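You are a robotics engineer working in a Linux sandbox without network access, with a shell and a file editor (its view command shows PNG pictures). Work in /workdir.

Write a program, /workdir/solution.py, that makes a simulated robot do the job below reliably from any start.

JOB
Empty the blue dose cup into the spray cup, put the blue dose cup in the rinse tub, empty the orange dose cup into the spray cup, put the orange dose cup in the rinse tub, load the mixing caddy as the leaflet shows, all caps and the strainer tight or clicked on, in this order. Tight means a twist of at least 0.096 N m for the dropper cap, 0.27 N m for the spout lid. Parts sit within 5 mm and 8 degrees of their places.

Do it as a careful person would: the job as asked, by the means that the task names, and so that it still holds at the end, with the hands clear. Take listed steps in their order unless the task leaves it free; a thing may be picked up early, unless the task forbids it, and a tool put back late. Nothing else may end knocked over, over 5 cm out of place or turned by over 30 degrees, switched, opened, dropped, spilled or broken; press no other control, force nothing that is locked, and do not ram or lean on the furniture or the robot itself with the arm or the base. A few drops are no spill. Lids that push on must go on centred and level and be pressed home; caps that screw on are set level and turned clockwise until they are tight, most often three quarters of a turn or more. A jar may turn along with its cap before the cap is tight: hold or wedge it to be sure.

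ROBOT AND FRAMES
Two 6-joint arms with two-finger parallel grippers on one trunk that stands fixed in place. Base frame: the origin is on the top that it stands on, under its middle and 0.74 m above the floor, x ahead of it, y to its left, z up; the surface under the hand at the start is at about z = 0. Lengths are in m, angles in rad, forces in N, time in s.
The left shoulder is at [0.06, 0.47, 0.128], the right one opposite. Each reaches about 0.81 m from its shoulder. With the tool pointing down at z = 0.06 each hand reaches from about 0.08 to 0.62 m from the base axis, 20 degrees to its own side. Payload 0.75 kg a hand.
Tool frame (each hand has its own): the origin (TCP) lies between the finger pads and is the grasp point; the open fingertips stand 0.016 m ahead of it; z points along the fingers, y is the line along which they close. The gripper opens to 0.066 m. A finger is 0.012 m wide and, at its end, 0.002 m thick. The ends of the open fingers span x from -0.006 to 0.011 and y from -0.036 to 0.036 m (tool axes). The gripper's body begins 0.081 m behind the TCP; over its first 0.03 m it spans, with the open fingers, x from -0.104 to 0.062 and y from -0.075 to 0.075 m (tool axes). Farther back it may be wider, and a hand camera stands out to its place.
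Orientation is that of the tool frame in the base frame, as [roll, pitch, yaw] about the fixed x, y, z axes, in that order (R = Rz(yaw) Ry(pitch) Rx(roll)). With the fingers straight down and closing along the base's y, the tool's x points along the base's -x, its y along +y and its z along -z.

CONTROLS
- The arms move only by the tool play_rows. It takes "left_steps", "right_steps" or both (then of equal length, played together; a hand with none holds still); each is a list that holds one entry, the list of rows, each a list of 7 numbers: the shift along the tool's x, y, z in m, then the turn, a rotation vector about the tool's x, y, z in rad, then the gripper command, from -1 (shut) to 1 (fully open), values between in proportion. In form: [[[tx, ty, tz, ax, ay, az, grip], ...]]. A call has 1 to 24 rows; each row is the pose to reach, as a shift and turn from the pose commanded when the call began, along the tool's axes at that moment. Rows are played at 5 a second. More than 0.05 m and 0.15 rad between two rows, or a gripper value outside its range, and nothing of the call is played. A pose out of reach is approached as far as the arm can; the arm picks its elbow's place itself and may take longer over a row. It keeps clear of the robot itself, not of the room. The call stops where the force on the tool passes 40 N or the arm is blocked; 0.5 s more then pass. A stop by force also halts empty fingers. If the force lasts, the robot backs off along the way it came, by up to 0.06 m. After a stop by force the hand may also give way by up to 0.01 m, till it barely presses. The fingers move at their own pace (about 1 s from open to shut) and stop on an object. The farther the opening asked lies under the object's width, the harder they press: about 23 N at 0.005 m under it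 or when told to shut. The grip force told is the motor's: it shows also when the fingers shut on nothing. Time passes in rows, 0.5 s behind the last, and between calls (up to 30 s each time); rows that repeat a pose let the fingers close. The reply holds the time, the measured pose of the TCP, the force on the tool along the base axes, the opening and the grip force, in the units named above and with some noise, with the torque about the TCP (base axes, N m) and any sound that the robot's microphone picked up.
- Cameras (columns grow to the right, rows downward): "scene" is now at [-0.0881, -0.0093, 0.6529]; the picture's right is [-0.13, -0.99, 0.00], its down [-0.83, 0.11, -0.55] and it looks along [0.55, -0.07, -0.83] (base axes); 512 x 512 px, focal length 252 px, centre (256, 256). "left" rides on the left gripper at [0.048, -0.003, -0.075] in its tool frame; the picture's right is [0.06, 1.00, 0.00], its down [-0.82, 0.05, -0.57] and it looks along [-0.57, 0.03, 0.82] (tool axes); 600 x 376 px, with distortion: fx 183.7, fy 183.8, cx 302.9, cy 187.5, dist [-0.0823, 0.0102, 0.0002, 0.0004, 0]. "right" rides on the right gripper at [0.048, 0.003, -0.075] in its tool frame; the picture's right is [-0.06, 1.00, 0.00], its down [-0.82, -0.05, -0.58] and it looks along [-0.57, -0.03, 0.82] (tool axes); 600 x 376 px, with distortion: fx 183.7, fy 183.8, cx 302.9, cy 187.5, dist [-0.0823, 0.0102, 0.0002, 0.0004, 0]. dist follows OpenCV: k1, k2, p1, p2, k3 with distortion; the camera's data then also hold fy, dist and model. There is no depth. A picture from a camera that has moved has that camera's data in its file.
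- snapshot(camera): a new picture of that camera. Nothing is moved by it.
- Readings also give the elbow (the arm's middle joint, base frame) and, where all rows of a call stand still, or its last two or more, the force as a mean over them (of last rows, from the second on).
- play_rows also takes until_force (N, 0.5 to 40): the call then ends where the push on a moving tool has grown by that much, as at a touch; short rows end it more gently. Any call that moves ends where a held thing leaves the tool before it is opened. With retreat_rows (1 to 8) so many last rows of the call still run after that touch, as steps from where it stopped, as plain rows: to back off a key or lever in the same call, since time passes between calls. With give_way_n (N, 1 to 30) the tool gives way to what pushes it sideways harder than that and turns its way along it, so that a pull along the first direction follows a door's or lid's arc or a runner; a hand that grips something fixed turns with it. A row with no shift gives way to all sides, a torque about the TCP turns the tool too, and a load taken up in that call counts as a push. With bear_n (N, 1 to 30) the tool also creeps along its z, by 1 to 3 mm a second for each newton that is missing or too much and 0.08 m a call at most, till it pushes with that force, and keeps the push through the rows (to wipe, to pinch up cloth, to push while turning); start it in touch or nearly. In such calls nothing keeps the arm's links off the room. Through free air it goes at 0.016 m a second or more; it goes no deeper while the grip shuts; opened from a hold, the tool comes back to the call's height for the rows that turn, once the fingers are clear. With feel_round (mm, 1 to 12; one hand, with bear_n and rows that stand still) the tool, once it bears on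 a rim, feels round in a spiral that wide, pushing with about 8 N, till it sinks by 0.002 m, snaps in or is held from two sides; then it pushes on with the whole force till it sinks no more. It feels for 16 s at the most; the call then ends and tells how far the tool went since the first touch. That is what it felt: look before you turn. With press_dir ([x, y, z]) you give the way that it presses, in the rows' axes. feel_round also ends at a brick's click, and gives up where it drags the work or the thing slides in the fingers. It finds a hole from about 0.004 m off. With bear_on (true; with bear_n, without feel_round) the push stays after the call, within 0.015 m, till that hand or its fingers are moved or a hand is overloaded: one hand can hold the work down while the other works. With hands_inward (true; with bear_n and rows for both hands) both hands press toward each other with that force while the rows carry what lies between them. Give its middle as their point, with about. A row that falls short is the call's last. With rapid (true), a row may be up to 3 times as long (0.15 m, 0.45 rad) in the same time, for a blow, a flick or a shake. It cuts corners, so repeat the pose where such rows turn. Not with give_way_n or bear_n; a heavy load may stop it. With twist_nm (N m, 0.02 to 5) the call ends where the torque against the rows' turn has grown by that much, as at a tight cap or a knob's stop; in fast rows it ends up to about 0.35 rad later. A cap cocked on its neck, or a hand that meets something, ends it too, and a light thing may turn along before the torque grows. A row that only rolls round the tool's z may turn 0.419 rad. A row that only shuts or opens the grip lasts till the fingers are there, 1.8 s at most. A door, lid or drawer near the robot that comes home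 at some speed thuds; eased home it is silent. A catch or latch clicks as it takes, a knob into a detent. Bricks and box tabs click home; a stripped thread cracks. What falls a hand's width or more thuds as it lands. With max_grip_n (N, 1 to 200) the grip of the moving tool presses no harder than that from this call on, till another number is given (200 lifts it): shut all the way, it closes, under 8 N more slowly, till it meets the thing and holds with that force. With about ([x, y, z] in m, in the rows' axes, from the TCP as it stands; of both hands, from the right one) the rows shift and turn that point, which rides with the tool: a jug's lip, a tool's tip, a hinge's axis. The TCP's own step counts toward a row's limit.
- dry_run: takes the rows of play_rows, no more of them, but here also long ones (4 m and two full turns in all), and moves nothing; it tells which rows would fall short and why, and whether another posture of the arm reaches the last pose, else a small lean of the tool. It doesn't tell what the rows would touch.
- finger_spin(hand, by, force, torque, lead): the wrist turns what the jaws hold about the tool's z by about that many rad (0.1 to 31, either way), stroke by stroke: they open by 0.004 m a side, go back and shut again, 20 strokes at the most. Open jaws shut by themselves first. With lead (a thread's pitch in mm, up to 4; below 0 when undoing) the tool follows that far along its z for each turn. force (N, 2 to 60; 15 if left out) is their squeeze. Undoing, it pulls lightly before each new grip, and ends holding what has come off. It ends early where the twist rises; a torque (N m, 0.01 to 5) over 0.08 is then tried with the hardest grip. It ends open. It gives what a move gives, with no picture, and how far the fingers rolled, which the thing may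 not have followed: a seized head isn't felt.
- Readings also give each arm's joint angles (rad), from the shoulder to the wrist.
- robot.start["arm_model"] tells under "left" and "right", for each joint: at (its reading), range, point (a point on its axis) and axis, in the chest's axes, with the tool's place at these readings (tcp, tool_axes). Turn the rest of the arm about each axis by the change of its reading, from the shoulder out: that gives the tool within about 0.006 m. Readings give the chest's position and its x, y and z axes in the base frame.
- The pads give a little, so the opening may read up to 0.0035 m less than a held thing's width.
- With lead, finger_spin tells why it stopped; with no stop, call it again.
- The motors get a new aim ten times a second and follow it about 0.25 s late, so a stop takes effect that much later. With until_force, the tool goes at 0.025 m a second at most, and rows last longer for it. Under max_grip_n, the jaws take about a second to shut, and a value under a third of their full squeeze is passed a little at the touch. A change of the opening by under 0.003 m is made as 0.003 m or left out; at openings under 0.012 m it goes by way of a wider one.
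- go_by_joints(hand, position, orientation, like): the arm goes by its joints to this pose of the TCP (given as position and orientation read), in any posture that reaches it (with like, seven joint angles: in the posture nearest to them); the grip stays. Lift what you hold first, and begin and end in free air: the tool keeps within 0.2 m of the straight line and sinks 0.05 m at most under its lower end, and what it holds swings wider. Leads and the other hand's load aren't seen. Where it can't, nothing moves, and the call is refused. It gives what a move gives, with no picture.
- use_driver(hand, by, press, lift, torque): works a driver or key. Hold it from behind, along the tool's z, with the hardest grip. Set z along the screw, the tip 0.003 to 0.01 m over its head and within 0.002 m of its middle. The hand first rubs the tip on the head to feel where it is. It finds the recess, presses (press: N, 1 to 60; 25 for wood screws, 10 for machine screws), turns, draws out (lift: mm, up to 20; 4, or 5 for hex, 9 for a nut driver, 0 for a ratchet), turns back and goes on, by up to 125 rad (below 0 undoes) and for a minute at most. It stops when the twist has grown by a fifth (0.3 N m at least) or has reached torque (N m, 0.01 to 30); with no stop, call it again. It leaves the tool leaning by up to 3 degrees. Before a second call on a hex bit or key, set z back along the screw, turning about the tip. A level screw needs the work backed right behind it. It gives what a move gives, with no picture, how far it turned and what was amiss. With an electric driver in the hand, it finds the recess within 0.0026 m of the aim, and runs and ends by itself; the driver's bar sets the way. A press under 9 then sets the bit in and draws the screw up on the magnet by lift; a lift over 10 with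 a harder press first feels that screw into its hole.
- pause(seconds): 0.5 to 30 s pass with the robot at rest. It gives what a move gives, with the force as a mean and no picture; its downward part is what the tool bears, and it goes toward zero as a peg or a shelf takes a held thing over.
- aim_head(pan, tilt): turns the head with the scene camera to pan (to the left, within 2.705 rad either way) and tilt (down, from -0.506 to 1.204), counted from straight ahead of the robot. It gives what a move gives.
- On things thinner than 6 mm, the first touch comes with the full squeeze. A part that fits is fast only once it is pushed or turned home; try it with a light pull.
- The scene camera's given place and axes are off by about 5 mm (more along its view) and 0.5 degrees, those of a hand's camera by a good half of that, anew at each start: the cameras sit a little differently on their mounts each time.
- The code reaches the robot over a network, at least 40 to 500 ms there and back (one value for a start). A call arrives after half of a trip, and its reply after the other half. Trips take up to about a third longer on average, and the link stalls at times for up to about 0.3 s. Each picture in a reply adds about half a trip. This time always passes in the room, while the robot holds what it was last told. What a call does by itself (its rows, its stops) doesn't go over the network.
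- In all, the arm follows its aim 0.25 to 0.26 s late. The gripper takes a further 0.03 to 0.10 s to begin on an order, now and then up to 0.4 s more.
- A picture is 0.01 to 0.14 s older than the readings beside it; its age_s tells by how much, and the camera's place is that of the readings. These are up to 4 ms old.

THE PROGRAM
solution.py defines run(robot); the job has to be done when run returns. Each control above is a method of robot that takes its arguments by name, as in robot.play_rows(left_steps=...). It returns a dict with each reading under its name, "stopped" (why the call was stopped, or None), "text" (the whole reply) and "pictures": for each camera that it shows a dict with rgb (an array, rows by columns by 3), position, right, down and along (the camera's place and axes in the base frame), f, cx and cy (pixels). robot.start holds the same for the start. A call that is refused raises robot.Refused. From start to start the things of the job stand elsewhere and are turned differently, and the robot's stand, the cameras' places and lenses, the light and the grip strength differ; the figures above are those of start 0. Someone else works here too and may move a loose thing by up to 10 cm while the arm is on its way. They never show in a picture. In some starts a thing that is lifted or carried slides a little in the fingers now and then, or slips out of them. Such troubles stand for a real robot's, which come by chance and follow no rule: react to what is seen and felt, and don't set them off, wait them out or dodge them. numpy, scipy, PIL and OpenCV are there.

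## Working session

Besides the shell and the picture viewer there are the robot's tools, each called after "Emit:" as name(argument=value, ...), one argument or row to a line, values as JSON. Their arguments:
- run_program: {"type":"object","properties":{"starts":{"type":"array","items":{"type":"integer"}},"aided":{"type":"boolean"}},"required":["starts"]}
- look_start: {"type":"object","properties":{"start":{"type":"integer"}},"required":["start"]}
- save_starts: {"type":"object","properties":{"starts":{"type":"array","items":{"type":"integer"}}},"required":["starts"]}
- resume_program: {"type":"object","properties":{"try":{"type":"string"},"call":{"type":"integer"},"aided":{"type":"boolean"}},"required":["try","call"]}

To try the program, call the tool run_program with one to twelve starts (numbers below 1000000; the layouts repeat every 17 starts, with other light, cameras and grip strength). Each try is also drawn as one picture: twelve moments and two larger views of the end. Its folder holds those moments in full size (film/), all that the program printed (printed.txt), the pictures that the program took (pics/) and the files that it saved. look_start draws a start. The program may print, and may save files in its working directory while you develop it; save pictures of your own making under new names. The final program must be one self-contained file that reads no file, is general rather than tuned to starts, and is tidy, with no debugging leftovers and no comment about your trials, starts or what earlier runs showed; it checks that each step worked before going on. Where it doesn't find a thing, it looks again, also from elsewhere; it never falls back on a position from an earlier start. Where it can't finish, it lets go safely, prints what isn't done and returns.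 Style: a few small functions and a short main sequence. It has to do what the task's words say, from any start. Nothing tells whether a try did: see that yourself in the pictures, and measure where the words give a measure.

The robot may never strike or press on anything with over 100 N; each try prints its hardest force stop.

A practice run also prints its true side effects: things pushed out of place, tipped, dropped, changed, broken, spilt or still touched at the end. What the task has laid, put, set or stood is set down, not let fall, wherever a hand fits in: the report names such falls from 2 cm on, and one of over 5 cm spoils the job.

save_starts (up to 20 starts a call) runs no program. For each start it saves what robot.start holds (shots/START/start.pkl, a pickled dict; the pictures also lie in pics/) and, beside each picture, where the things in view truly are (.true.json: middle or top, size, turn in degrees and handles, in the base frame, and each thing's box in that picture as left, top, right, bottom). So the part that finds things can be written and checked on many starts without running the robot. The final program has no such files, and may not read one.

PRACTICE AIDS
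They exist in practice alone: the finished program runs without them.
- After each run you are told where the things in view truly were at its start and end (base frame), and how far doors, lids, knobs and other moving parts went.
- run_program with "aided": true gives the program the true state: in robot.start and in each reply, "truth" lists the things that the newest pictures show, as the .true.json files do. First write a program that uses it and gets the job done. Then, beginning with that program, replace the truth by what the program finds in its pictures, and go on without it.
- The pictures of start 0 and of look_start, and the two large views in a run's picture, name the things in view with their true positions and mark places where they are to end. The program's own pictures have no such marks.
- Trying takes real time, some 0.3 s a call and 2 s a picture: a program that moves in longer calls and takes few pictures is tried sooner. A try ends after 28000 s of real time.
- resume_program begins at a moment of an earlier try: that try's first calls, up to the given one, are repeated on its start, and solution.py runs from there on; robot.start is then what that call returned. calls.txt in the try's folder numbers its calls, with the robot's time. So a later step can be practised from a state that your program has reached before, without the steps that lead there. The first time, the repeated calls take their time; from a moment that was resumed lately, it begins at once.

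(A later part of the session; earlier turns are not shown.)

Emit:
run_program(
  starts=[0,1,2,3],
)

```text
start 0: the program ran to its end; ended at 169 s after 134 calls; force stops 0; side effects: none; picture: runs/005_start0/film.png
truly, at the start (base frame, m): blue dose cup middle [0.354, 0.075, 0.03], turned -21.0 degrees; spray cup middle [0.48, 0.043, 0.045], turned 119.0 degrees; rinse tub inside top [0.322, 0.349, 0.004], turned -71.0 degrees; orange dose cup middle [0.566, 0.284, 0.022], turned -128.0 degrees; mixing caddy middle [0.336, -0.1, 0.016], turned -90.0 degrees; reducer dropper middle [0.458, -0.338, 0.082], turned 135.0 degrees; gloss dropper middle [0.333, -0.378, 0.067], turned -90.0 degrees; paint dropper middle [0.266, -0.489, 0.049], turned -98.0 degrees; dropper cap middle [0.509, -0.433, 0.01], turned 20.0 degrees; dropper cap middle [0.245, -0.295, 0.018], turned 90.0 degrees; dropper cap middle [0.475, -0.137, 0.01], turned -108.0 degrees; spout lid middle [0.194, 0.203, 0.022], turned -176.0 degrees; paint strainer middle [0.234, -0.04, 0.007], turned -22.0 degrees; dust cap middle [0.565, 0.18, 0.014], turned -24.0 degrees; cup board middle [0.336, 0.15, 0.004], turned -90.0 degrees; polishing cloth middle [0.338, -0.624, 0.017], its own corners [[0.346, -0.633, 0.001], [0.391, -0.539, 0.001], [0.364, -0.552, 0.034], [0.264, -0.756, 0.001]], 26% lying open
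truly, at the end (base frame, m): blue dose cup middle [0.354, 0.075, 0.03], turned -21.0 degrees; spray cup middle [0.48, 0.043, 0.045], turned 119.0 degrees; rinse tub inside top [0.322, 0.349, 0.004], turned -71.0 degrees; orange dose cup middle [0.566, 0.284, 0.022], turned -128.0 degrees; mixing caddy middle [0.336, -0.1, 0.016], turned -90.0 degrees; reducer dropper middle [0.458, -0.338, 0.082], turned 135.0 degrees; gloss dropper middle [0.333, -0.378, 0.067], turned -90.0 degrees; paint dropper middle [0.266, -0.489, 0.049], turned -98.0 degrees; dropper cap middle [0.509, -0.433, 0.01], turned 20.0 degrees; dropper cap middle [0.245, -0.295, 0.018], turned 90.0 degrees; dropper cap middle [0.475, -0.137, 0.01], turned -108.0 degrees; spout lid middle [0.194, 0.203, 0.022], turned -176.0 degrees; paint strainer middle [0.234, -0.04, 0.007], turned -22.0 degrees; dust cap middle [0.565, 0.18, 0.014], turned -24.0 degrees; bottle board middle [0.336, -0.34, 0.004], turned -90.0 degrees; mixing leaflet middle [0.626, -0.1, 0.133], turned -90.0 degrees
 12.] q [ 0.9 17.   2.  -0.5 -2.1  8.2] j [ 0.  18.   0.   0.  -0.6  7. ] p [ 1.2  1.3 -7.7] F [1.  1.2 1. ]
j5 150.1 cmd [ 0.  0.  0.  0.  0. 15.] q [ 0.9 16.5  3.1 -0.5 -2.6  8.2] j [ 0.  18.   2.   0.  -0.6  7. ] p [ 1.1  1.2 -7.8] F [1.8 1.  0.9]
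j5 151.4 cmd [ 0.  0.  0.  0.  0. 12.] q [ 0.6 15.1  5.  -0.2 -2.2  8. ] j [ 0.  18.   2.   0.   0.4  7. ] p [ 0.7  0.8 -7.8] F [-0.5 -1.5 -1.2]
j5 152.6 cmd [0. 0. 0. 0. 0. 9.] q [ 0.8 14.8  5.4 -0.2 -2.4  8.1] j [ 0.  18.   2.   0.   0.4  7. ] p [ 0.6  0.8 -7.8] F [ 0.3 -1.  -0.5]
j5 153.8 cmd [0. 0. 0. 0. 0. 6.] q [ 0.6 14.6  5.7 -0.2 -2.5  7.9] j [ 0.  18.   2.   0.   0.4  7. ] p [ 0.6  0.7 -7.8] F [ 0.2 -0.4  0.1]
j5 155.1 cmd [0. 0. 0. 0. 0. 3.] q [ 0.6 14.6  5.4 -0.2 -2.1  7.9] j [ 0.  18.   2.   0.   0.4  7. ] p [ 0.6  0.7 -7.7] F [-2.1 -0.5 -1.1]
j5 156.3 cmd [0. 0. 0. 0. 0. 0.] q [-1.6 14.9  5.   4.1 -1.3 -1. ] j [-2.  18.   2.   3.   0.4 -2. ] p [ 0.6  0.6 -7.7] F [1.  0.2 0.5]
j5 157.6 cmd [ 0.  0.  0.  0.  0. -3.] q [-3.7 14.7  5.   4.  -1.  -3. ] j [-4.  18.   0.   3.   0.4 -3. ] p [ 1.1 -0.1 -7.6] F [-2.5 -1.8 -1.5]
j5 158.8 cmd [ 0.  0.  0.  0.  0. -6.] q [-2.7 15.6  3.4 -1.1  0.2 -6.4] j [-2.  18.   0.  -2.   0.4 -7. ] p [ 1.6 -0.5 -7.5] F [-0.6 -1.9 -0.1]
j5 160.0 cmd [ 0.  0.  0.  0.  0. -9.] q [-2.6 15.3  4.2 -1.1 -0.3 -6.3] j [-2.  18.   0.  -2.   0.4 -7. ] p [ 1.5 -0.5 -7.6] F [ 0.1 -1.  -0.7]
j5 161.2 cmd [  0.   0.   0.   0.   0. -12.] q [-2.4 15.5  3.8 -1.1 -0.2 -6.1] j [-2.  18.   0.  -2.   0.4 -7. ] p [ 1.5 -0.4 -7.6] F [-0.6 -1.5  0.5]
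j5 162.5 cmd [  0.   0.   0.   0.   0. -15.] q [ -2.1  15.9   3.    1.9   0.4 -12.6] j [ -2.   18.    0.    2.    0.4 -12. ] p [ 1.1  0.2 -7.5] F [-3.4 -2.1 -2. ]
j5 163.7 cmd [  0.   0.   0.   0.   0. -12.] q [ -2.1  15.9   2.6   1.9   0.7 -12.6] j [ -2.   18.    0.    2.    0.4 -12. ] p [ 1.1  0.2 -7.4] F [-3.9 -2.6 -3.8]
j5 164.9 cmd [ 0.  0.  0.  0.  0. -9.] q [ -2.3  16.2   1.9   1.9   1.2 -12.8] j [ -2.   18.    0.    2.    0.4 -12. ] p [ 1.2  0.2 -7.3] F [-3.1 -1.3 -2.2]
j5 166.2 cmd [ 0.  0.  0.  0.  0. -6.] q [ -2.1  16.4   1.2   1.9   1.6 -12.6] j [ -2.   18.   -1.    2.    2.4 -12. ] p [ 1.2  0.3 -7.2] F [-2.7 -2.2 -1.5]
j5 167.5 cmd [ 0.  0.  0.  0.  0. -3.] q [-1.6 15.5  2.1  0.6 -0.  -4.2] j [-2.  18.  -1.   0.   2.4 -5. ] p [ 1.3  0.3 -7.1] F [-3.5 -2.1 -2.3]
j5 168.7 cmd [0. 0. 0. 0. 0. 0.] q [-1.3 16.5  0.8 -0.1  1.6 -2.9] j [-2.  18.  -1.   2.   2.4 -5. ] p [ 1.3  0.3 -7.1] F [ 0.3 -0.6 -1.8]
real 54.34473252296448 651.1388373374939

start 1: the program ran to its end; ended at 184 s after 134 calls; force stops 0; side effects: none; picture: runs/005_start1/film.png
truly, at the start (base frame, m): blue dose cup middle [0.462, 0.207, 0.022], turned 156.0 degrees; spray cup middle [0.31, 0.237, 0.049], turned 90.0 degrees; rinse tub inside top [0.25, 0.396, 0.004], turned -78.0 degrees; orange dose cup middle [0.395, 0.167, 0.03], turned -44.0 degrees; mixing caddy middle [0.288, -0.061, 0.016], turned -92.0 degrees; reducer dropper middle [0.42, -0.137, 0.074], turned 80.0 degrees; gloss dropper middle [0.283, -0.328, 0.067], turned -90.0 degrees; paint dropper middle [0.189, -0.425, 0.017], turned -169.0 degrees; dropper cap middle [0.417, -0.352, 0.015], turned -46.0 degrees; dropper cap middle [0.195, -0.245, 0.018], turned 90.0 degrees; dropper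 cap middle [0.408, -0.271, 0.018], turned -152.0 degrees; spout lid middle [0.102, -0.059, 0.017], turned -117.0 degrees; paint strainer middle [0.374, 0.309, 0.007], turned -61.0 degrees; dust cap middle [0.011, 0.19, 0.014], turned -40.0 degrees; polishing cloth middle [0.288, -0.574, 0.017], its own corners [[0.296, -0.583, 0.001], [0.341, -0.489, 0.001], [0.314, -0.502, 0.034], [0.214, -0.706, 0.001]], 26% lying open; cup board middle [0.286, 0.2, 0.004], turned -90.0 degrees
truly, at the end (base frame, m): blue dose cup middle [0.462, 0.207, 0.022], turned 156.0 degrees; spray cup middle [0.31, 0.237, 0.049], turned 90.0 degrees; rinse tub inside top [0.25, 0.396, 0.004], turned -78.0 degrees; orange dose cup middle [0.395, 0.167, 0.03], turned -44.0 degrees; mixing caddy middle [0.288, -0.061, 0.016], turned -92.0 degrees; reducer dropper middle [0.42, -0.137, 0.074], turned 80.0 degrees; gloss dropper middle [0.283, -0.328, 0.067], turned -90.0 degrees; paint dropper middle [0.189, -0.425, 0.017], turned -169.0 degrees; dropper cap middle [0.417, -0.352, 0.015], turned -46.0 degrees; dropper cap middle [0.195, -0.245, 0.018], turned 90.0 degrees; dropper cap middle [0.408, -0.271, 0.018], turned -152.0 degrees; spout lid middle [0.102, -0.059, 0.017], turned -117.0 degrees; paint strainer middle [0.374, 0.309, 0.007], turned -61.0 degrees; dust cap middle [0.011, 0.19, 0.014], turned -40.0 degrees; bottle board middle [0.286, -0.29, 0.004], turned -90.0 degrees; mixing leaflet middle [0.576, -0.05, 0.133], turned -90.0 degrees
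4 cmd [ 0.  0.  0.  0.  0. 12.] q [-0.4 15.6  1.6 -1.7 -0.9  8.8] j [ 0.  18.  -1.  -2.   2.4  7. ] p [ 1.5  0.5 -7. ] F [3.3 1.9 3.1]
j5 163.7 cmd [ 0.  0.  0.  0.  0. 15.] q [-1.6 16.9  0.5  2.1  0.8 10.9] j [-2.  18.  -1.   2.   0.4 11. ] p [ 1.3  0.7 -7.2] F [1.9 1.4 2.8]
j5 165.1 cmd [ 0.  0.  0.  0.  0. 12.] q [-2.7 16.   2.1  2.1  0.1 11.8] j [-2.  18.  -1.   2.   0.4 11. ] p [ 1.4  0.2 -7.3] F [2.3 2.4 2. ]
j5 166.4 cmd [0. 0. 0. 0. 0. 9.] q [-0.3 15.9  2.6 -3.   0.3  9.9] j [ 0.  18.   0.  -3.   0.4 11. ] p [ 1.3  0.1 -7.4] F [3.1 1.6 1.4]
j5 167.8 cmd [0. 0. 0. 0. 0. 6.] q [-0.1 15.6  3.7 -3.  -0.5 10. ] j [ 0.  18.   0.  -3.   0.4 11. ] p [ 1.2  0.1 -7.6] F [2.6 2.2 2.8]
j5 169.1 cmd [0. 0. 0. 0. 0. 3.] q [ 0.  15.3  4.5 -3.  -0.9 10.2] j [ 0.  18.   0.  -3.   0.4 11. ] p [ 1.1  0.1 -7.7] F [4.2 1.3 0.9]
j5 170.4 cmd [0. 0. 0. 0. 0. 0.] q [-0.  15.   5.6  1.3 -1.1  4.4] j [ 0.  18.   0.   0.   0.4  2. ] p [ 0.4  0.6 -7.9] F [ 0.4  0.1 -0.2]
j5 171.8 cmd [ 0.  0.  0.  0.  0. -3.] q [-0.  15.   5.6  1.3 -1.1  4.4] j [ 0.  18.   0.   2.   0.4  2. ] p [ 0.4  0.6 -7.9] F [-1.6  0.6  0.2]
j5 173.1 cmd [ 0.  0.  0.  0.  0. -6.] q [-0.2 16.5  3.8  1.4  0.2 -3.8] j [ 0.  18.   2.   2.   0.4 -3. ] p [ 0.6  0.7 -8. ] F [2.  2.4 3.3]
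j5 174.5 cmd [ 0.  0.  0.  0.  0. -9.] q [-0.2 16.4  4.2  1.4 -0.2 -3.8] j [ 0.  18.   2.   2.  -0.6 -3. ] p [ 0.6  0.7 -8.1] F [1.9 2.2 2.3]
j5 175.8 cmd [  0.   0.   0.   0.   0. -12.] q [ 0.7 14.8  6.4 -3.3 -2.5 -8.2] j [ 0.  18.   2.  -3.   0.4 -9. ] p [ 0.9  0.2 -8.1] F [ 0.7  0.3 -1. ]
j5 177.1 cmd [  0.   0.   0.   0.   0. -15.] q [  0.8  15.4   5.7  -0.   -1.2 -14.8] j [  0.   18.    2.    0.    0.4 -16. ] p [ 0.4  0.7 -8.1] F [-0.3  0.7 -0.2]
j5 178.5 cmd [  0.   0.   0.   0.   0. -12.] q [  0.8  15.4   6.   -0.   -1.6 -14.8] j [  0.   18.    2.    0.    0.4 -16. ] p [ 0.4  0.7 -8.2] F [-0.7  0.8  0.8]
j5 179.8 cmd [ 0.  0.  0.  0.  0. -9.] q [ 0.8 15.   6.8 -0.5 -4.  -9.9] j [  0.   18.    2.    0.   -2.6 -12. ] p [ 0.7  0.8 -8.3] F [4.9 5.4 5.8]
j5 181.2 cmd [ 0.  0.  0.  0.  0. -6.] q [  0.6  15.8   6.4  -0.5  -4.3 -10. ] j [  0.   18.    4.    0.   -2.6 -10. ] p [ 0.9  0.9 -8.5] F [4.5 4.4 3.5]
j5 182.5 cmd [ 0.  0.  0.  0.  0. -3.] q [ 0.6 15.3  7.5 -0.5 -4.9 -8.1] j [  0.   18.    4.    0.   -2.6 -10. ] p [ 0.8  0.8 -8.6] F [4.2 3.8 2.3]
j5 183.8 cmd [0. 0. 0. 0. 0. 0.] q [-0.4 16.2  6.5  1.1 -3.2 -4.9] j [ 0.  18.   6.   0.  -2.6 -7. ] p [ 0.8  0.7 -8.7] F [2.6 2.  1.5]
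real 59.183541774749756 650.9337792396545

start 2: the program ran to its end; ended at 209 s after 134 calls; force stops 0; side effects: none; picture: runs/005_start2/film.png
truly, at the start (base frame, m): blue dose cup middle [0.054, 0.195, 0.022], turned -156.0 degrees; spray cup middle [0.468, 0.14, 0.041], turned 172.0 degrees; rinse tub inside top [0.276, 0.488, 0.004], turned -99.0 degrees; orange dose cup middle [0.222, 0.389, 0.03], turned -73.0 degrees; mixing caddy middle [0.329, 0.049, 0.016], turned -89.0 degrees; reducer dropper middle [0.53, -0.218, 0.074], turned 100.0 degrees; gloss dropper middle [0.346, -0.229, 0.067], turned -95.0 degrees; paint dropper middle [0.149, -0.335, 0.049], turned 109.0 degrees; dropper cap middle [0.562, -0.292, 0.01], turned 20.0 degrees; dropper cap middle [0.266, -0.138, 0.018], turned 85.0 degrees; dropper cap middle [0.454, -0.036, 0.01], turned 149.0 degrees; spout lid middle [0.145, -0.001, 0.017], turned 0.0 degrees; paint strainer middle [0.489, 0.303, 0.007], turned 63.0 degrees; dust cap middle [0.362, 0.37, 0.022], turned -151.0 degrees; polishing cloth middle [0.338, -0.474, 0.017], its own corners [[0.346, -0.483, 0.001], [0.391, -0.389, 0.001], [0.364, -0.402, 0.034], [0.264, -0.606, 0.001]], 26% lying open; cup board middle [0.336, 0.3, 0.004], turned -90.0 degrees
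truly, at the end (base frame, m): blue dose cup middle [0.054, 0.195, 0.022], turned -156.0 degrees; spray cup middle [0.468, 0.14, 0.041], turned 172.0 degrees; rinse tub inside top [0.276, 0.488, 0.004], turned -99.0 degrees; orange dose cup middle [0.222, 0.389, 0.03], turned -73.0 degrees; mixing caddy middle [0.329, 0.049, 0.016], turned -89.0 degrees; reducer dropper middle [0.53, -0.218, 0.074], turned 100.0 degrees; gloss dropper middle [0.346, -0.229, 0.067], turned -95.0 degrees; paint dropper middle [0.149, -0.335, 0.049], turned 109.0 degrees; dropper cap middle [0.562, -0.292, 0.01], turned 20.0 degrees; dropper cap middle [0.266, -0.138, 0.018], turned 85.0 degrees; dropper cap middle [0.454, -0.036, 0.01], turned 149.0 degrees; spout lid middle [0.145, -0.001, 0.017], turned 0.0 degrees; paint strainer middle [0.489, 0.303, 0.007], turned 63.0 degrees; dust cap middle [0.362, 0.37, 0.022], turned -151.0 degrees; bottle board middle [0.353, -0.191, 0.004], turned -95.0 degrees; cup board middle [0.336, 0.3, 0.004], turned -90.0 degrees
 0. 12.] q [-0.5 14.7  4.6  1.2 -3.9 10. ] j [ 0.  18.   2.   2.  -2.6 11. ] p [ 1.1  0.9 -7.5] F [ 0.5 -0.9 -0.9]
j5 185.4 cmd [ 0.  0.  0.  0.  0. 15.] q [-0.1 14.7  4.6  1.2 -3.9 10.3] j [ 0.  18.   2.   2.  -0.6 11. ] p [ 1.   1.  -7.5] F [ 1.2  0.9 -0.5]
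j5 187.1 cmd [ 0.  0.  0.  0.  0. 12.] q [ 0.9 14.8  4.8 -0.7 -3.6 11.2] j [ 0.  18.   2.   2.  -0.6 11. ] p [ 0.9  1.  -7.6] F [ 0.8  0.2 -0.6]
j5 188.5 cmd [0. 0. 0. 0. 0. 9.] q [ 0.5 16.   3.2 -0.1 -1.2 10.8] j [ 0.  18.   2.   2.  -0.6 11. ] p [ 0.9  0.9 -7.6] F [0.1 0.3 0.6]
j5 190.1 cmd [0. 0. 0. 0. 0. 6.] q [ 0.5 16.   3.2 -0.1 -1.2 10.8] j [ 0.  18.   2.   2.  -0.6 11. ] p [ 0.9  0.9 -7.6] F [-1.2 -0.3 -2.4]
j5 191.5 cmd [0. 0. 0. 0. 0. 3.] q [-0.1 15.1  4.   0.4 -2.5  5.2] j [ 0.  18.   2.   0.  -0.6  5. ] p [ 1.   0.8 -7.5] F [-1.6 -2.3 -2. ]
j5 193.0 cmd [0. 0. 0. 0. 0. 0.] q [-0.1 15.1  3.7  0.4 -2.1  5.2] j [ 0.  18.   0.   0.  -0.6  5. ] p [ 1.   0.8 -7.4] F [-1.4 -2.5 -1.6]
j5 194.6 cmd [ 0.  0.  0.  0.  0. -3.] q [ 0.  15.4  3.   0.4 -1.7  5.4] j [ 0.  18.   0.   0.  -0.6  5. ] p [ 1.   0.9 -7.3] F [-1.8 -1.8 -2.2]
j5 196.0 cmd [ 0.  0.  0.  0.  0. -6.] q [ 0.4 15.6  2.6 -1.5 -1.   2.7] j [ 0.  18.   0.  -2.  -0.6  2. ] p [ 1.1  0.7 -7.3] F [1.4 0.1 1.1]
j5 197.5 cmd [ 0.  0.  0.  0.  0. -9.] q [ 0.8 15.6  2.7 -1.5 -1.   3. ] j [ 2.  18.   0.  -2.  -0.6  2. ] p [ 1.   0.8 -7.3] F [ 1.4 -0.2  0.2]
j5 199.1 cmd [  0.   0.   0.   0.   0. -12.] q [  2.   15.3   3.4  -0.5  -0.8 -11.7] j [  2.   18.    0.    2.    0.4 -14. ] p [ 0.4  1.2 -7.4] F [4.8 4.4 3.3]
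j5 200.6 cmd [  0.   0.   0.   0.   0. -15.] q [  1.8  15.    4.8  -0.5  -2.  -11.9] j [  2.   18.    2.    2.    0.4 -14. ] p [ 0.4  1.1 -7.7] F [3.3 3.6 3.5]
j5 202.1 cmd [  0.   0.   0.   0.   0. -12.] q [  0.9  15.9   3.9   1.   -0.3 -12.7] j [  0.   18.    2.    2.    0.4 -14. ] p [ 0.4  1.  -7.8] F [ 0.   0.2 -0.2]
j5 203.7 cmd [ 0.  0.  0.  0.  0. -9.] q [  0.6  15.    5.1   1.7  -1.9 -13. ] j [  0.   18.    2.    2.   -0.6 -14. ] p [ 0.4  1.  -7.8] F [-1.2 -0.4 -0.3]
j5 205.3 cmd [ 0.  0.  0.  0.  0. -6.] q [ 1.2 14.8  5.1 -0.4 -2.  -3.5] j [ 0.  18.   2.   0.  -0.6 -5. ] p [ 0.5  0.9 -7.7] F [-2.8 -2.8 -2. ]
j5 206.9 cmd [ 0.  0.  0.  0.  0. -3.] q [ 1.4 15.1  4.4 -0.4 -1.6 -3.3] j [ 2.  18.   2.   0.   0.4 -5. ] p [ 0.5  1.  -7.6] F [-2.6 -1.2 -1.3]
j5 208.4 cmd [0. 0. 0. 0. 0. 0.] q [ 1.4 15.1  4.1 -0.4 -1.3 -3.3] j [ 2.  18.   0.   0.   0.4 -5. ] p [ 0.5  1.  -7.5] F [-1.  -2.2 -0.8]
real 69.46656131744385 651.2837300300598

start 3: the program ran to its end; ended at 187 s after 134 calls; force stops 0; side effects: none; picture: runs/005_start3/film.png
truly, at the start (base frame, m): blue dose cup middle [0.155, -0.057, 0.022], turned -28.0 degrees; spray cup middle [0.407, 0.3, 0.047], turned -110.0 degrees; rinse tub inside top [0.235, 0.391, 0.004], turned -108.0 degrees; orange dose cup middle [0.375, 0.162, 0.03], turned -159.0 degrees; mixing caddy middle [0.293, -0.058, 0.016], turned -89.0 degrees; reducer dropper middle [0.436, -0.394, 0.074], turned 93.0 degrees; gloss dropper middle [0.287, -0.329, 0.067], turned -88.0 degrees; paint dropper middle [0.258, -0.417, 0.049], turned 97.0 degrees; dropper cap middle [0.367, -0.232, 0.018], turned -48.0 degrees; dropper cap middle [0.197, -0.248, 0.018], turned 92.0 degrees; dropper cap middle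 [0.412, -0.097, 0.01], turned -30.0 degrees; spout lid middle [0.035, 0.177, 0.017], turned -90.0 degrees; paint strainer middle [0.32, 0.25, 0.015], turned 109.0 degrees; dust cap middle [0.108, 0.166, 0.014], turned -96.0 degrees; polishing cloth middle [0.288, -0.574, 0.017], its own corners [[0.296, -0.583, 0.001], [0.341, -0.489, 0.001], [0.314, -0.502, 0.034], [0.214, -0.706, 0.001]], 26% lying open; cup board middle [0.297, 0.203, 0.004], turned -94.0 degrees
truly, at the end (base frame, m): blue dose cup middle [0.155, -0.057, 0.022], turned -28.0 degrees; spray cup middle [0.407, 0.3, 0.047], turned -110.0 degrees; rinse tub inside top [0.235, 0.391, 0.004], turned -108.0 degrees; orange dose cup middle [0.375, 0.162, 0.03], turned -159.0 degrees; mixing caddy middle [0.293, -0.058, 0.016], turned -89.0 degrees; reducer dropper middle [0.436, -0.394, 0.074], turned 93.0 degrees; gloss dropper middle [0.287, -0.329, 0.067], turned -88.0 degrees; paint dropper middle [0.258, -0.417, 0.049], turned 97.0 degrees; dropper cap middle [0.367, -0.232, 0.018], turned -48.0 degrees; dropper cap middle [0.197, -0.248, 0.018], turned 92.0 degrees; dropper cap middle [0.412, -0.097, 0.01], turned -30.0 degrees; spout lid middle [0.035, 0.177, 0.017], turned -90.0 degrees; paint strainer middle [0.32, 0.25, 0.015], turned 109.0 degrees; dust cap middle [0.108, 0.166, 0.014], turned -96.0 degrees; bottle board middle [0.289, -0.29, 0.004], turned -88.0 degrees; mixing leaflet middle [0.576, -0.05, 0.133], turned -90.0 degrees
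.] q [-0.3 15.5  5.5 -1.1 -2.8 12. ] j [ 0.  18.   2.  -2.  -0.6 11. ] p [ 1.1  0.4 -8.1] F [-1.4 -0.2 -1.6]
j5 166.8 cmd [ 0.  0.  0.  0.  0. 15.] q [ 0.1 15.8  5.1  0.2 -2.  12.5] j [ 0.  18.   2.   2.  -0.6 11. ] p [ 0.8  0.7 -8.1] F [-0.4  0.5 -0.6]
j5 168.1 cmd [ 0.  0.  0.  0.  0. 12.] q [-0.4 16.5  4.   0.5 -0.8 12. ] j [ 0.  18.   2.   2.  -0.6 11. ] p [ 0.9  0.6 -8.1] F [-0.4 -0.2 -0.2]
j5 169.5 cmd [0. 0. 0. 0. 0. 9.] q [-0.6 16.3  4.4  0.5 -0.9 11.8] j [-2.  18.   2.   2.  -0.6 11. ] p [ 0.9  0.5 -8.1] F [-1.2  0.8 -0.2]
j5 170.8 cmd [0. 0. 0. 0. 0. 6.] q [-0.7 15.9  5.2 -1.8 -1.7  6.6] j [-2.  18.   2.  -2.   0.4  5. ] p [ 1.2  0.1 -8.2] F [-0.1 -1.   0.5]
j5 172.2 cmd [0. 0. 0. 0. 0. 3.] q [-1.1 16.1  5.3 -0.6 -1.3  6.2] j [-2.  18.   2.  -2.   0.4  5. ] p [ 1.1  0.1 -8.3] F [0.9 0.  0.5]
j5 173.6 cmd [0. 0. 0. 0. 0. 0.] q [-1.  15.8  5.7 -0.6 -1.4  6.4] j [ 0.  18.   2.  -2.   0.4  5. ] p [ 1.   0.1 -8.3] F [ 1.3  0.2 -0.2]
j5 174.9 cmd [ 0.  0.  0.  0.  0. -3.] q [-0.8 16.   6.8 -1.6 -2.4  1.4] j [ 0.  18.   4.  -2.  -0.6  0. ] p [ 1.1  0.  -8.7] F [4.8 4.  4.3]
j5 176.3 cmd [ 0.  0.  0.  0.  0. -6.] q [-0.6 15.7  7.9 -1.6 -3.2  1.6] j [ 0.  18.   6.  -2.  -0.6  0. ] p [ 1.   0.  -8.9] F [4.8 4.4 3.8]
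j5 177.6 cmd [ 0.  0.  0.  0.  0. -9.] q [-0.9 15.2  8.9 -0.8 -4.  -3.6] j [ 0.  18.   6.  -2.  -0.6 -5. ] p [ 0.9  0.  -9. ] F [3.5 3.1 1.9]
j5 179.0 cmd [  0.   0.   0.   0.   0. -12.] q [ -0.5  15.2   9.   -1.9  -3.8 -13.3] j [  0.   18.    6.   -2.   -2.6 -12. ] p [ 0.9 -0.1 -9. ] F [ 0.9 -0.3  0.7]
j5 180.3 cmd [  0.   0.   0.   0.   0. -15.] q [ -0.5  15.2   9.   -1.9  -3.8 -13.3] j [  0.   18.    6.   -2.   -2.6 -12. ] p [ 0.9 -0.1 -9. ] F [0.3 1.2 0.4]
j5 181.7 cmd [  0.   0.   0.   0.   0. -12.] q [ -1.   15.    9.3  -0.9  -4.1 -10.7] j [  0.   18.    6.   -2.   -2.6 -12. ] p [ 0.9 -0.1 -9. ] F [1.1 1.2 0.6]
j5 183.1 cmd [ 0.  0.  0.  0.  0. -9.] q [ -1.   15.    9.3  -0.9  -4.1 -12.7] j [  0.   18.    6.   -2.   -2.6 -12. ] p [ 0.9 -0.1 -9. ] F [ 1.2  0.3 -0.1]
j5 184.4 cmd [ 0.  0.  0.  0.  0. -6.] q [ -0.8  15.2   8.6  -0.9  -3.7 -12.5] j [  0.   18.    6.   -2.   -2.6 -12. ] p [ 0.9  0.  -8.9] F [ 1.4  1.  -0.9]
j5 185.8 cmd [ 0.  0.  0.  0.  0. -3.] q [-0.7 15.5  7.9 -0.8 -3.3 -3.4] j [ 0.  18.   6.   0.  -2.6 -5. ] p [ 0.9  0.1 -8.8] F [-2.8 -1.5 -1.8]
j5 187.1 cmd [0. 0. 0. 0. 0. 0.] q [-0.5 15.7  7.2 -0.7 -2.8 -3.2] j [ 0.  18.   6.   0.  -2.6 -5. ] p [ 0.9  0.2 -8.7] F [-2.3 -0.8 -1.4]
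real 65.09479093551636 651.3644852638245
```

```bash
cd /workdir; tail -qn1 runs/*/printed.txt | grep real; cut -c1-190 runs/005_start0/printed.txt | sed -e 's/  */ /g' | awk 'NR<=13 || NR<=75 || (NR>93 && NR<=113)' | sed -e 's/ j \[[^]]*\]//' 
```

```text
real 54.34473252296448 651.1388373374939
real 59.183541774749756 650.9337792396545
real 69.46656131744385 651.2837300300598
real 65.09479093551636 651.3644852638245
arr 3.7 cmd [0. 0. 0. 0. 0. 0.] q [-6.6 0.8 14.4 -0.7 1.7 -3.3] p [-0.3 -4.1 -4.6] F [-7.7 -8.1 -3.7]
rest 4.8 cmd [0. 0. 0. 0. 0. 0.] q [-6.1 0.2 14.5 -1.3 0.3 -2.9] p [-0.2 -3.9 -4.4] F [-7.2 -7.9 -4. ]
 cam [ 48.1 -0.6 -71.3]
rest 6.1 cmd [0. 0. 0. 0. 0. 0.] q [-5.9 1.5 12.1 -1.2 1.4 -2.6] p [-0. -3.6 -4.2] F [-7. -7.6 -3. ]
 cam [ 47.9 -0.4 -71.4]
rest 7.4 cmd [0. 0. 0. 0. 0. 0.] q [-5.1 5.8 6.1 -1.3 3.2 -3.8] p [ 0.7 -2.6 -4.2] F [-8.9 -8.1 -6.2]
 cam [ 46.7 0.6 -71.3]
rest 8.6 cmd [0. 0. 0. 0. 0. 0.] q [-4.9 6.6 4.3 -1.3 4.1 -3.6] p [ 0.8 -2.4 -4. ] F [-7.9 -7.4 -4.6]
 cam [ 46.6 0.6 -71.5]
rest 9.9 cmd [0. 0. 0. 0. 0. 0.] q [-4.4 5.5 5.5 -1.8 2.1 -2.2] p [ 0.8 -2.3 -3.9] F [-6.7 -6.9 -4.1]
 cam [ 46.5 0.8 -71.6]
rest 20.7 cmd [0. 0. 0. 0. 0. 0.] q [-3.1 8.6 1.4 -1.8 3.1 -0.8] p [ 1.1 -1.3 -4. ] F [-3.3 -3.4 -1.4]
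 cam [ 45.9 1.1 -71.8]
j0 22.1 cmd [2. 0. 0. 0. 0. 0.] q [-1.1 7.9 1.1 -1.8 4.1 -0.8] p [ 0.4 -0.8 -3.6] F [-5. -4.3 -2.6]
j0 23.4 cmd [4. 0. 0. 0. 0. 0.] q [-0.2 8.6 -0.2 -1.8 4.7 0. ] p [ 0.3 -0.4 -3.5] F [-7.1 -7. -5.1]
j0 24.6 cmd [6. 0. 0. 0. 0. 0.] q [ 2. 10.8 -2.6 -1.5 5.9 -0.8] p [-0. 0.6 -3.7] F [-5.1 -5.1 -2.1]
j0 25.8 cmd [8. 0. 0. 0. 0. 0.] q [ 4.5 11.8 -4.7 -1.5 7. -0.2] p [-0.5 1.6 -3.5] F [-1.9 -3.1 -0.3]
j0 27.0 cmd [10. 0. 0. 0. 0. 0.] q [ 7.5 10.3 -0.9 -1.5 4.7 2.8] p [-1.6 2.3 -4. ] F [ 1.1 -0.3 1.9]
j0 28.3 cmd [8. 0. 0. 0. 0. 0.] q [ 7.5 10.2 -0.1 -1.5 4. 2.8] p [-1.6 2.3 -4.2] F [ 1.2 -0.2 1.8]
j0 29.5 cmd [6. 0. 0. 0. 0. 0.] q [ 7.4 10.9 -0.4 -1.2 4.5 2.7] p [-1.6 2.3 -4.4] F [0. 0.3 1.9]
j0 30.8 cmd [4. 0. 0. 0. 0. 0.] q [ 7.4 10.8 -0. -1.2 4.2 2.7] p [-1.6 2.3 -4.5] F [-4.1 -3.3 -1.7]
j0 32.0 cmd [2. 0. 0. 0. 0. 0.] q [ 6.1 12. -1.7 -1.2 4.7 1.4] p [-1. 2.1 -4.5] F [-0.8 -0.1 1. ]
j0 33.2 cmd [0. 0. 0. 0. 0. 0.] q [ 3.7 11.3 -0.3 -1.2 4. 1. ] p [-0.5 1.2 -4.6] F [2.7 2.9 3.9]
j0 34.4 cmd [-2. 0. 0. 0. 0. 0.] q [ 1. 11.9 -0.1 -0.6 5.2 -0.7] p [-0. 0.3 -4.9] F [1.3 1.6 2.8]
j0 35.7 cmd [-4. 0. 0. 0. 0. 0.] q [-0.2 11.8 0.4 -0.6 4.8 0.1] p [ 0.3 -0.1 -5. ] F [-1.1 0.6 1.6]
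j0 36.9 cmd [-6. 0. 0. 0. 0. 0.] q [-2.4 12.2 0.7 -0.6 4. -0.1] p [ 1. -0.7 -5.3] F [-2.8 -2.2 -0.2]
j0 38.1 cmd [-8. 0. 0. 0. 0. 0.] q [-4.8 12.6 -0.5 -0.6 4.8 0.6] p [ 1.7 -1.4 -5.1] F [0. 0.3 0.9]
j0 39.3 cmd [-10. 0. 0. 0. 0. 0.] q [-6.6 13.1 -0.9 -1.6 5. -1.4] p [ 2.4 -2.1 -5.2] F [-2.6 -0.9 -1.9]
j0 40.5 cmd [-8. 0. 0. 0. 0. 0.] q [-6.6 13.1 -0.1 -1.6 4.3 -1.4] p [ 2.4 -2.1 -5.4] F [-1.1 0.6 1.6]
j0 41.8 cmd [-6. 0. 0. 0. 0. 0.] q [-6.5 12.8 1. -1.6 3.5 -1.2] p [ 2.3 -2.1 -5.6] F [2.9 2. 3.8]
j0 43.0 cmd [-4. 0. 0. 0. 0. 0.] q [-6.8 14.1 0.1 -1. 4.9 -1.5] p [ 2.3 -2.1 -5.9] F [2.4 1.8 4. ]
j0 44.2 cmd [-2. 0. 0. 0. 0. 0.] q [-5.8 13.9 0.7 -1. 4.5 -2.5] p [ 2. -1.8 -6. ] F [-0.7 -1.5 -0.4]
j0 45.5 cmd [0. 0. 0. 0. 0. 0.] q [-2.5 14.3 -0.1 -1. 5. 0.7] p [ 1.2 -0.7 -5.9] F [-3.3 -3.8 -3.3]
j1 46.7 cmd [0. 9. 0. 0. 0. 0.] q [-2.5 13. 2.9 -1.2 -0.9 0.8] p [ 1.6 -0.4 -6.3] F [ 0.8 -0.4 3.4]
j1 47.9 cmd [ 0. 18. 0. 0. 0. 0.] q [-2.8 20.7 1.9 -0.1 -0.6 0.5] p [ 2.2 0.2 -9.2] F [-1. -0.9 3.2]
j1 49.1 cmd [ 0. 27. 0. 0. 0. 0.] q [-2.4 30.4 2. -1.5 -1.5 0.7] p [ 3.1 0.8 -13.3] F [-0.8 -1.4 2.3]
j1 50.3 cmd [ 0. 36. 0. 0. 0. 0.] q [-2.2 37.6 3.6 -1.7 -0.8 1.9] p [ 3.2 1. -16.8] F [-4.5 -3.7 -0.5]
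j1 51.6 cmd [ 0. 45. 0. 0. 0. 0.] q [-2.1 45.2 3.3 -1.5 -0.8 0.9] p [ 3.7 1.5 -19.9] F [-2.7 -2.6 1.5]
j1 52.8 cmd [ 0. 36. 0. 0. 0. 0.] q [-1.7 46.1 2.1 -2.3 3.8 1.2] p [ 3.2 1.1 -19.9] F [-7.4 -6.8 -5.6]
j1 54.0 cmd [ 0. 27. 0. 0. 0. 0.] q [-1.7 46.3 1.8 -0.3 3.3 1.3] p [ 3.1 1.5 -19.9] F [-1.6 -1.7 -0.5]
j1 55.2 cmd [ 0. 18. 0. 0. 0. 0.] q [-1.5 46.2 1.8 -0.9 1.5 1.5] p [ 3.4 1.7 -19.9] F [5.5 5.1 2.6]
j1 56.5 cmd [0. 9. 0. 0. 0. 0.] q [-1.8 45.8 1.5 -0.3 4.1 1.3] p [ 3. 1.4 -19.6] F [ 0.4 0.4 -3.3]
j1 57.7 cmd [0. 0. 0. 0. 0. 0.] q [-2.5 42.6 1.2 0.7 4.1 1.7] p [ 2.9 1.2 -18.2] F [ 3.7 2.5 -3.1]
j1 58.9 cmd [ 0. -9. 0. 0. 0. 0.] q [-2.3 32. 1.4 2.8 4.4 1.1] p [ 1.8 0.9 -13.8] F [ 3.8 3.4 -3. ]
j1 60.1 cmd [ 0. -18. 0. 0. 0. 0.] q [-2.1 24.1 1.6 2.6 5. 1.4] p [ 1.1 0.4 -10.5] F [ 3.6 3. -1.2]
j1 61.3 cmd [ 0. -27. 0. 0. 0. 0.] q [-2.2 10.6 1.3 2.1 0. 2.3] p [ 1. 0.1 -4.8] F [9.5 6.6 3.7]
j1 62.6 cmd [ 0. -36. 0. 0. 0. 0.] q [-1.5 4.7 0.6 1.1 3.8 1. ] p [-0. -0.6 -2.1] F [6.8 5.4 1.2]
j1 63.8 cmd [ 0. -45. 0. 0. 0. 0.] q [-2.2 -1.7 1.4 2.3 5.8 0.4] p [-0.9 -1.4 0.3] F [ 0.9 1.5 -5.7]
j1 65.0 cmd [ 0. -36. 0. 0. 0. 0.] q [-1.1 -2.3 0.9 0. 3.4 0.3] p [-0.5 -1.1 0.7] F [ 1.6 1. -2.2]
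j1 66.2 cmd [ 0. -27. 0. 0. 0. 0.] q [-1.2 -1.9 0.4 1.5 1. 0.3] p [-0.2 -0.5 0.7] F [-0.2 -0.3 -2. ]
j1 67.5 cmd [ 0. -18. 0. 0. 0. 0.] q [-0.3 -2.1 0.4 -1. 7.3 2.1] p [-1.1 -1.4 0.8] F [-2.7 -2.7 -3. ]
j1 68.7 cmd [ 0. -9. 0. 0. 0. 0.] q [-0.5 -2.7 1.2 0.6 1.3 2. ] p [-0.5 -0.6 0.8] F [ 0.6 -0.3 2.2]
j1 69.9 cmd [0. 0. 0. 0. 0. 0.] q [-1.4 6.1 -0.5 1.2 3.4 1.1] p [ 0.3 -0.3 -2.4] F [-4.6 -4.2 -1.7]
j2 71.1 cmd [0. 0. 4. 0. 0. 0.] q [-1.3 5.6 3.6 1.2 -0.2 1.2] p [ 0.2 -0.3 -3.4] F [1.4 2.5 5.5]
j2 72.4 cmd [0. 0. 8. 0. 0. 0.] q [-0.2 5.7 4.8 -0.8 -0.9 2.1] p [ 0.1 -0.3 -3.8] F [-0.2 -0.3 2.2]
j2 73.6 cmd [ 0. 0. 12. 0. 0. 0.] q [-0.7 5.8 8.4 0.7 0.2 0.7] p [-0.6 -0.8 -4.9] F [1.8 1.7 4.2]
j2 74.9 cmd [ 0. 0. 16. 0. 0. 0.] q [-1.2 6. 14.5 1.3 -1. 1.3] p [-1.2 -1.4 -6.8] F [2.1 2.3 4.1]
j2 76.1 cmd [ 0. 0. 20. 0. 0. 0.] q [-0.6 7.3 14.1 -0.1 0.6 1.7] p [-1.3 -1.5 -7.2] F [-0.1 -0.2 2.2]
j2 77.3 cmd [ 0. 0. 16. 0. 0. 0.] q [-0.9 7.3 18.1 0.8 -0.5 0.4] p [-1.7 -1.8 -8.4] F [3.7 2.1 4.9]
j2 78.6 cmd [ 0. 0. 12. 0. 0. 0.] q [-1.2 8.7 16.2 1.4 1.9 0.2] p [-1.7 -1.8 -8.4] F [-7.8 -5.4 -4.1]
j2 79.8 cmd [0. 0. 8. 0. 0. 0.] q [-0.3 8.9 13.8 -0. -0.7 2. ] p [-1. -1.1 -7.8] F [0.4 0.6 1.6]
j2 81.0 cmd [0. 0. 4. 0. 0. 0.] q [-1. 9.5 12.9 -0.1 -0.5 1.4] p [-0.7 -1.2 -7.8] F [-5.3 -3.5 -3.6]
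j2 82.3 cmd [0. 0. 0. 0. 0. 0.] q [-1.1 11.6 4.7 0.3 3.5 2.3] p [-0. -0.6 -6.2] F [-7.8 -6.9 -6.2]
j2 83.6 cmd [ 0. 0. -4. 0. 0. 0.] q [-1.6 11.8 2.7 -0.6 2.5 1.7] p [ 0.7 -0.5 -5.7] F [-3.7 -3.1 -2.4]
j2 84.8 cmd [ 0. 0. -8. 0. 0. 0.] q [-1.7 10.8 -2.3 1.2 0.6 2.8] p [ 1.4 0.5 -3.8] F [-7.2 -7. -4.5]
j2 86.0 cmd [ 0. 0. -12. 0. 0. 0.] q [-1.7 11.5 -3.4 0.6 -4.2 2.8] p [ 2.4 1.2 -3.8] F [1.5 0.8 2.7]
j2 87.3 cmd [ 0. 0. -16. 0. 0. 0.] q [-1.6 12. -4.1 0.6 -3.9 2.8] p [ 2.5 1.3 -3.8] F [-5.8 -4.8 -5.3]
j2 88.5 cmd [ 0. 0. -20. 0. 0. 0.] q [-1.6 12. -8.7 1.2 -1.5 -0.2] p [ 2.7 1.6 -2.4] F [-6.4 -4.7 -3.8]
j2 89.7 cmd [ 0. 0. -16. 0. 0. 0.] q [-0.9 11.3 -8.1 -0.2 -5.3 1.5] p [ 3.1 2. -2.3] F [-3.3 -3.1 -2.4]
j2 91.0 cmd [ 0. 0. -12. 0. 0. 0.] q [-1.3 12.4 -9. 0.4 -3.6 1.1] p [ 3.1 1.9 -2.5] F [2.8 2.2 2.4]
j2 92.2 cmd [ 0. 0. -8. 0. 0. 0.] q [-1. 11.7 -5.3 0.2 -4.4 1.4] p [ 2.6 1.6 -3.3] F [3.9 3.2 3.4]
j2 93.5 cmd [ 0. 0. -4. 0. 0. 0.] q [-1. 11.6 0.2 -0. -6.5 1.4] p [ 2.2 1.2 -4.9] F [2.8 1.7 2.8]
j2 94.7 cmd [0. 0. 0. 0. 0. 0.] q [-1.3 12.4 0. 0.6 -5.3 1.1] p [ 2.1 1.1 -5.2] F [2.4 1.8 4. ]
j3 95.9 cmd [0. 0. 0. 3. 0. 0.] q [-1.5 12.2 0.7 4.8 -2.9 1.3] p [ 1.1 1.3 -5.3] F [-2.8 -2.1 -0.8]
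j3 97.2 cmd [0. 0. 0. 6. 0. 0.] q [-1.6 12.9 0.1 5.1 -2. 1.1] p [ 1.1 1.3 -5.4] F [-4.6 -3.4 -1.6]
j4 120.6 cmd [0. 0. 0. 0. 3. 0.] q [-0.7 14.3 5.1 -3.8 -2.6 -0.6] p [ 1.5 -0.2 -7.5] F [1.8 0.5 2.3]
j4 121.9 cmd [0. 0. 0. 0. 6. 0.] q [ 1. 14.2 5. -5.1 0.2 1. ] p [ 0.8 -0.2 -7.4] F [-0.6 0.1 -0.1]
j4 123.1 cmd [0. 0. 0. 0. 9. 0.] q [ 0.9 13.7 6.4 -5.1 -0.7 0.9] p [ 0.7 -0.3 -7.6] F [4.8 2.9 3.7]
j4 124.4 cmd [ 0. 0. 0. 0. 12. 0.] q [ 0.2 14.9 5.5 0.1 8.9 0.5] p [-1. -0.8 -7.8] F [-1.7 0.6 0.5]
j4 125.6 cmd [ 0. 0. 0. 0. 15. 0.] q [-0.2 13.8 7.4 0.4 9. 0.1] p [-1.3 -1.2 -7.9] F [2. 1.9 0.5]
j4 126.8 cmd [ 0. 0. 0. 0. 12. 0.] q [-0.3 13.3 8.1 0.4 8.8 0. ] p [-1.4 -1.3 -7.9] F [-1.1 -1.7 -1.6]
j4 128.1 cmd [0. 0. 0. 0. 9. 0.] q [-0.4 13.6 8.1 0.4 8.6 -0.1] p [-1.3 -1.3 -8. ] F [2. 2.7 2.7]
j4 129.3 cmd [0. 0. 0. 0. 6. 0.] q [-0.4 14.1 7. 0.4 9.2 -0.1] p [-1.2 -1.2 -7.9] F [-2.3 -3.2 -2.8]
j4 130.6 cmd [0. 0. 0. 0. 3. 0.] q [-0.4 14.6 5.9 0.4 9.7 -0.1] p [-1.1 -1.1 -7.8] F [-3.4 -2.6 -2.7]
j4 131.8 cmd [0. 0. 0. 0. 0. 0.] q [-0.7 15.2 0.6 0.5 8.1 -0.3] p [-0. -0.3 -6.5] F [-0.3 0.3 0.4]
j4 133.0 cmd [ 0. 0. 0. 0. -3. 0.] q [-0. 14.9 1.3 -0.3 1.7 0.3] p [ 0.8 0.5 -6.6] F [-2.1 -1.4 0.1]
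j4 134.2 cmd [ 0. 0. 0. 0. -6. 0.] q [-0.2 14.7 0.8 0.7 -1.1 0.2] p [ 1.2 1. -6.4] F [-6.8 -5.7 -3.8]
j4 135.4 cmd [ 0. 0. 0. 0. -9. 0.] q [-0.3 15.6 -1. 0.7 -0.1 0.1] p [ 1.4 1.1 -6.2] F [-5.2 -5. -2.7]
j4 136.6 cmd [ 0. 0. 0. 0. -12. 0.] q [ 0.2 16. -1.9 0.1 -1.5 0.6] p [ 1.7 1.5 -6.1] F [-3.6 -3.3 -1.3]
j4 137.9 cmd [ 0. 0. 0. 0. -15. 0.] q [-0.3 15. -1.3 0.5 -6.6 0.1] p [ 2.4 1.9 -5.9] F [-3.4 -3.6 -1.2]
j4 139.1 cmd [ 0. 0. 0. 0. -12. 0.] q [-0.3 15.5 -2. 0.5 -6.4 0.1] p [ 2.5 2. -5.9] F [-2.6 -2.2 0.3]
j4 140.3 cmd [ 0. 0. 0. 0. -9. 0.] q [ 0. 15.1 -0.8 -0. -9.1 0.4] p [ 2.7 2.2 -6.1] F [3.3 2.3 3.3]
j4 141.6 cmd [ 0. 0. 0. 0. -6. 0.] q [ 0.2 15.7 -1.3 -0.8 -4.8 0.6] p [ 2.2 1.7 -6.2] F [1.9 2.4 1.9]
j4 142.8 cmd [ 0. 0. 0. 0. -3. 0.] q [-0.1 17.1 -2.5 -0.2 -3. 0.3] p [ 2.2 1.7 -6.4] F [3.5 2.1 0.9]
j4 144.0 cmd [0. 0. 0. 0. 0. 0.] q [ 0. 15.6 0.9 0.1 -4. 0.4] p [ 1.7 1.4 -6.8] F [4. 3.2 4.2]
```

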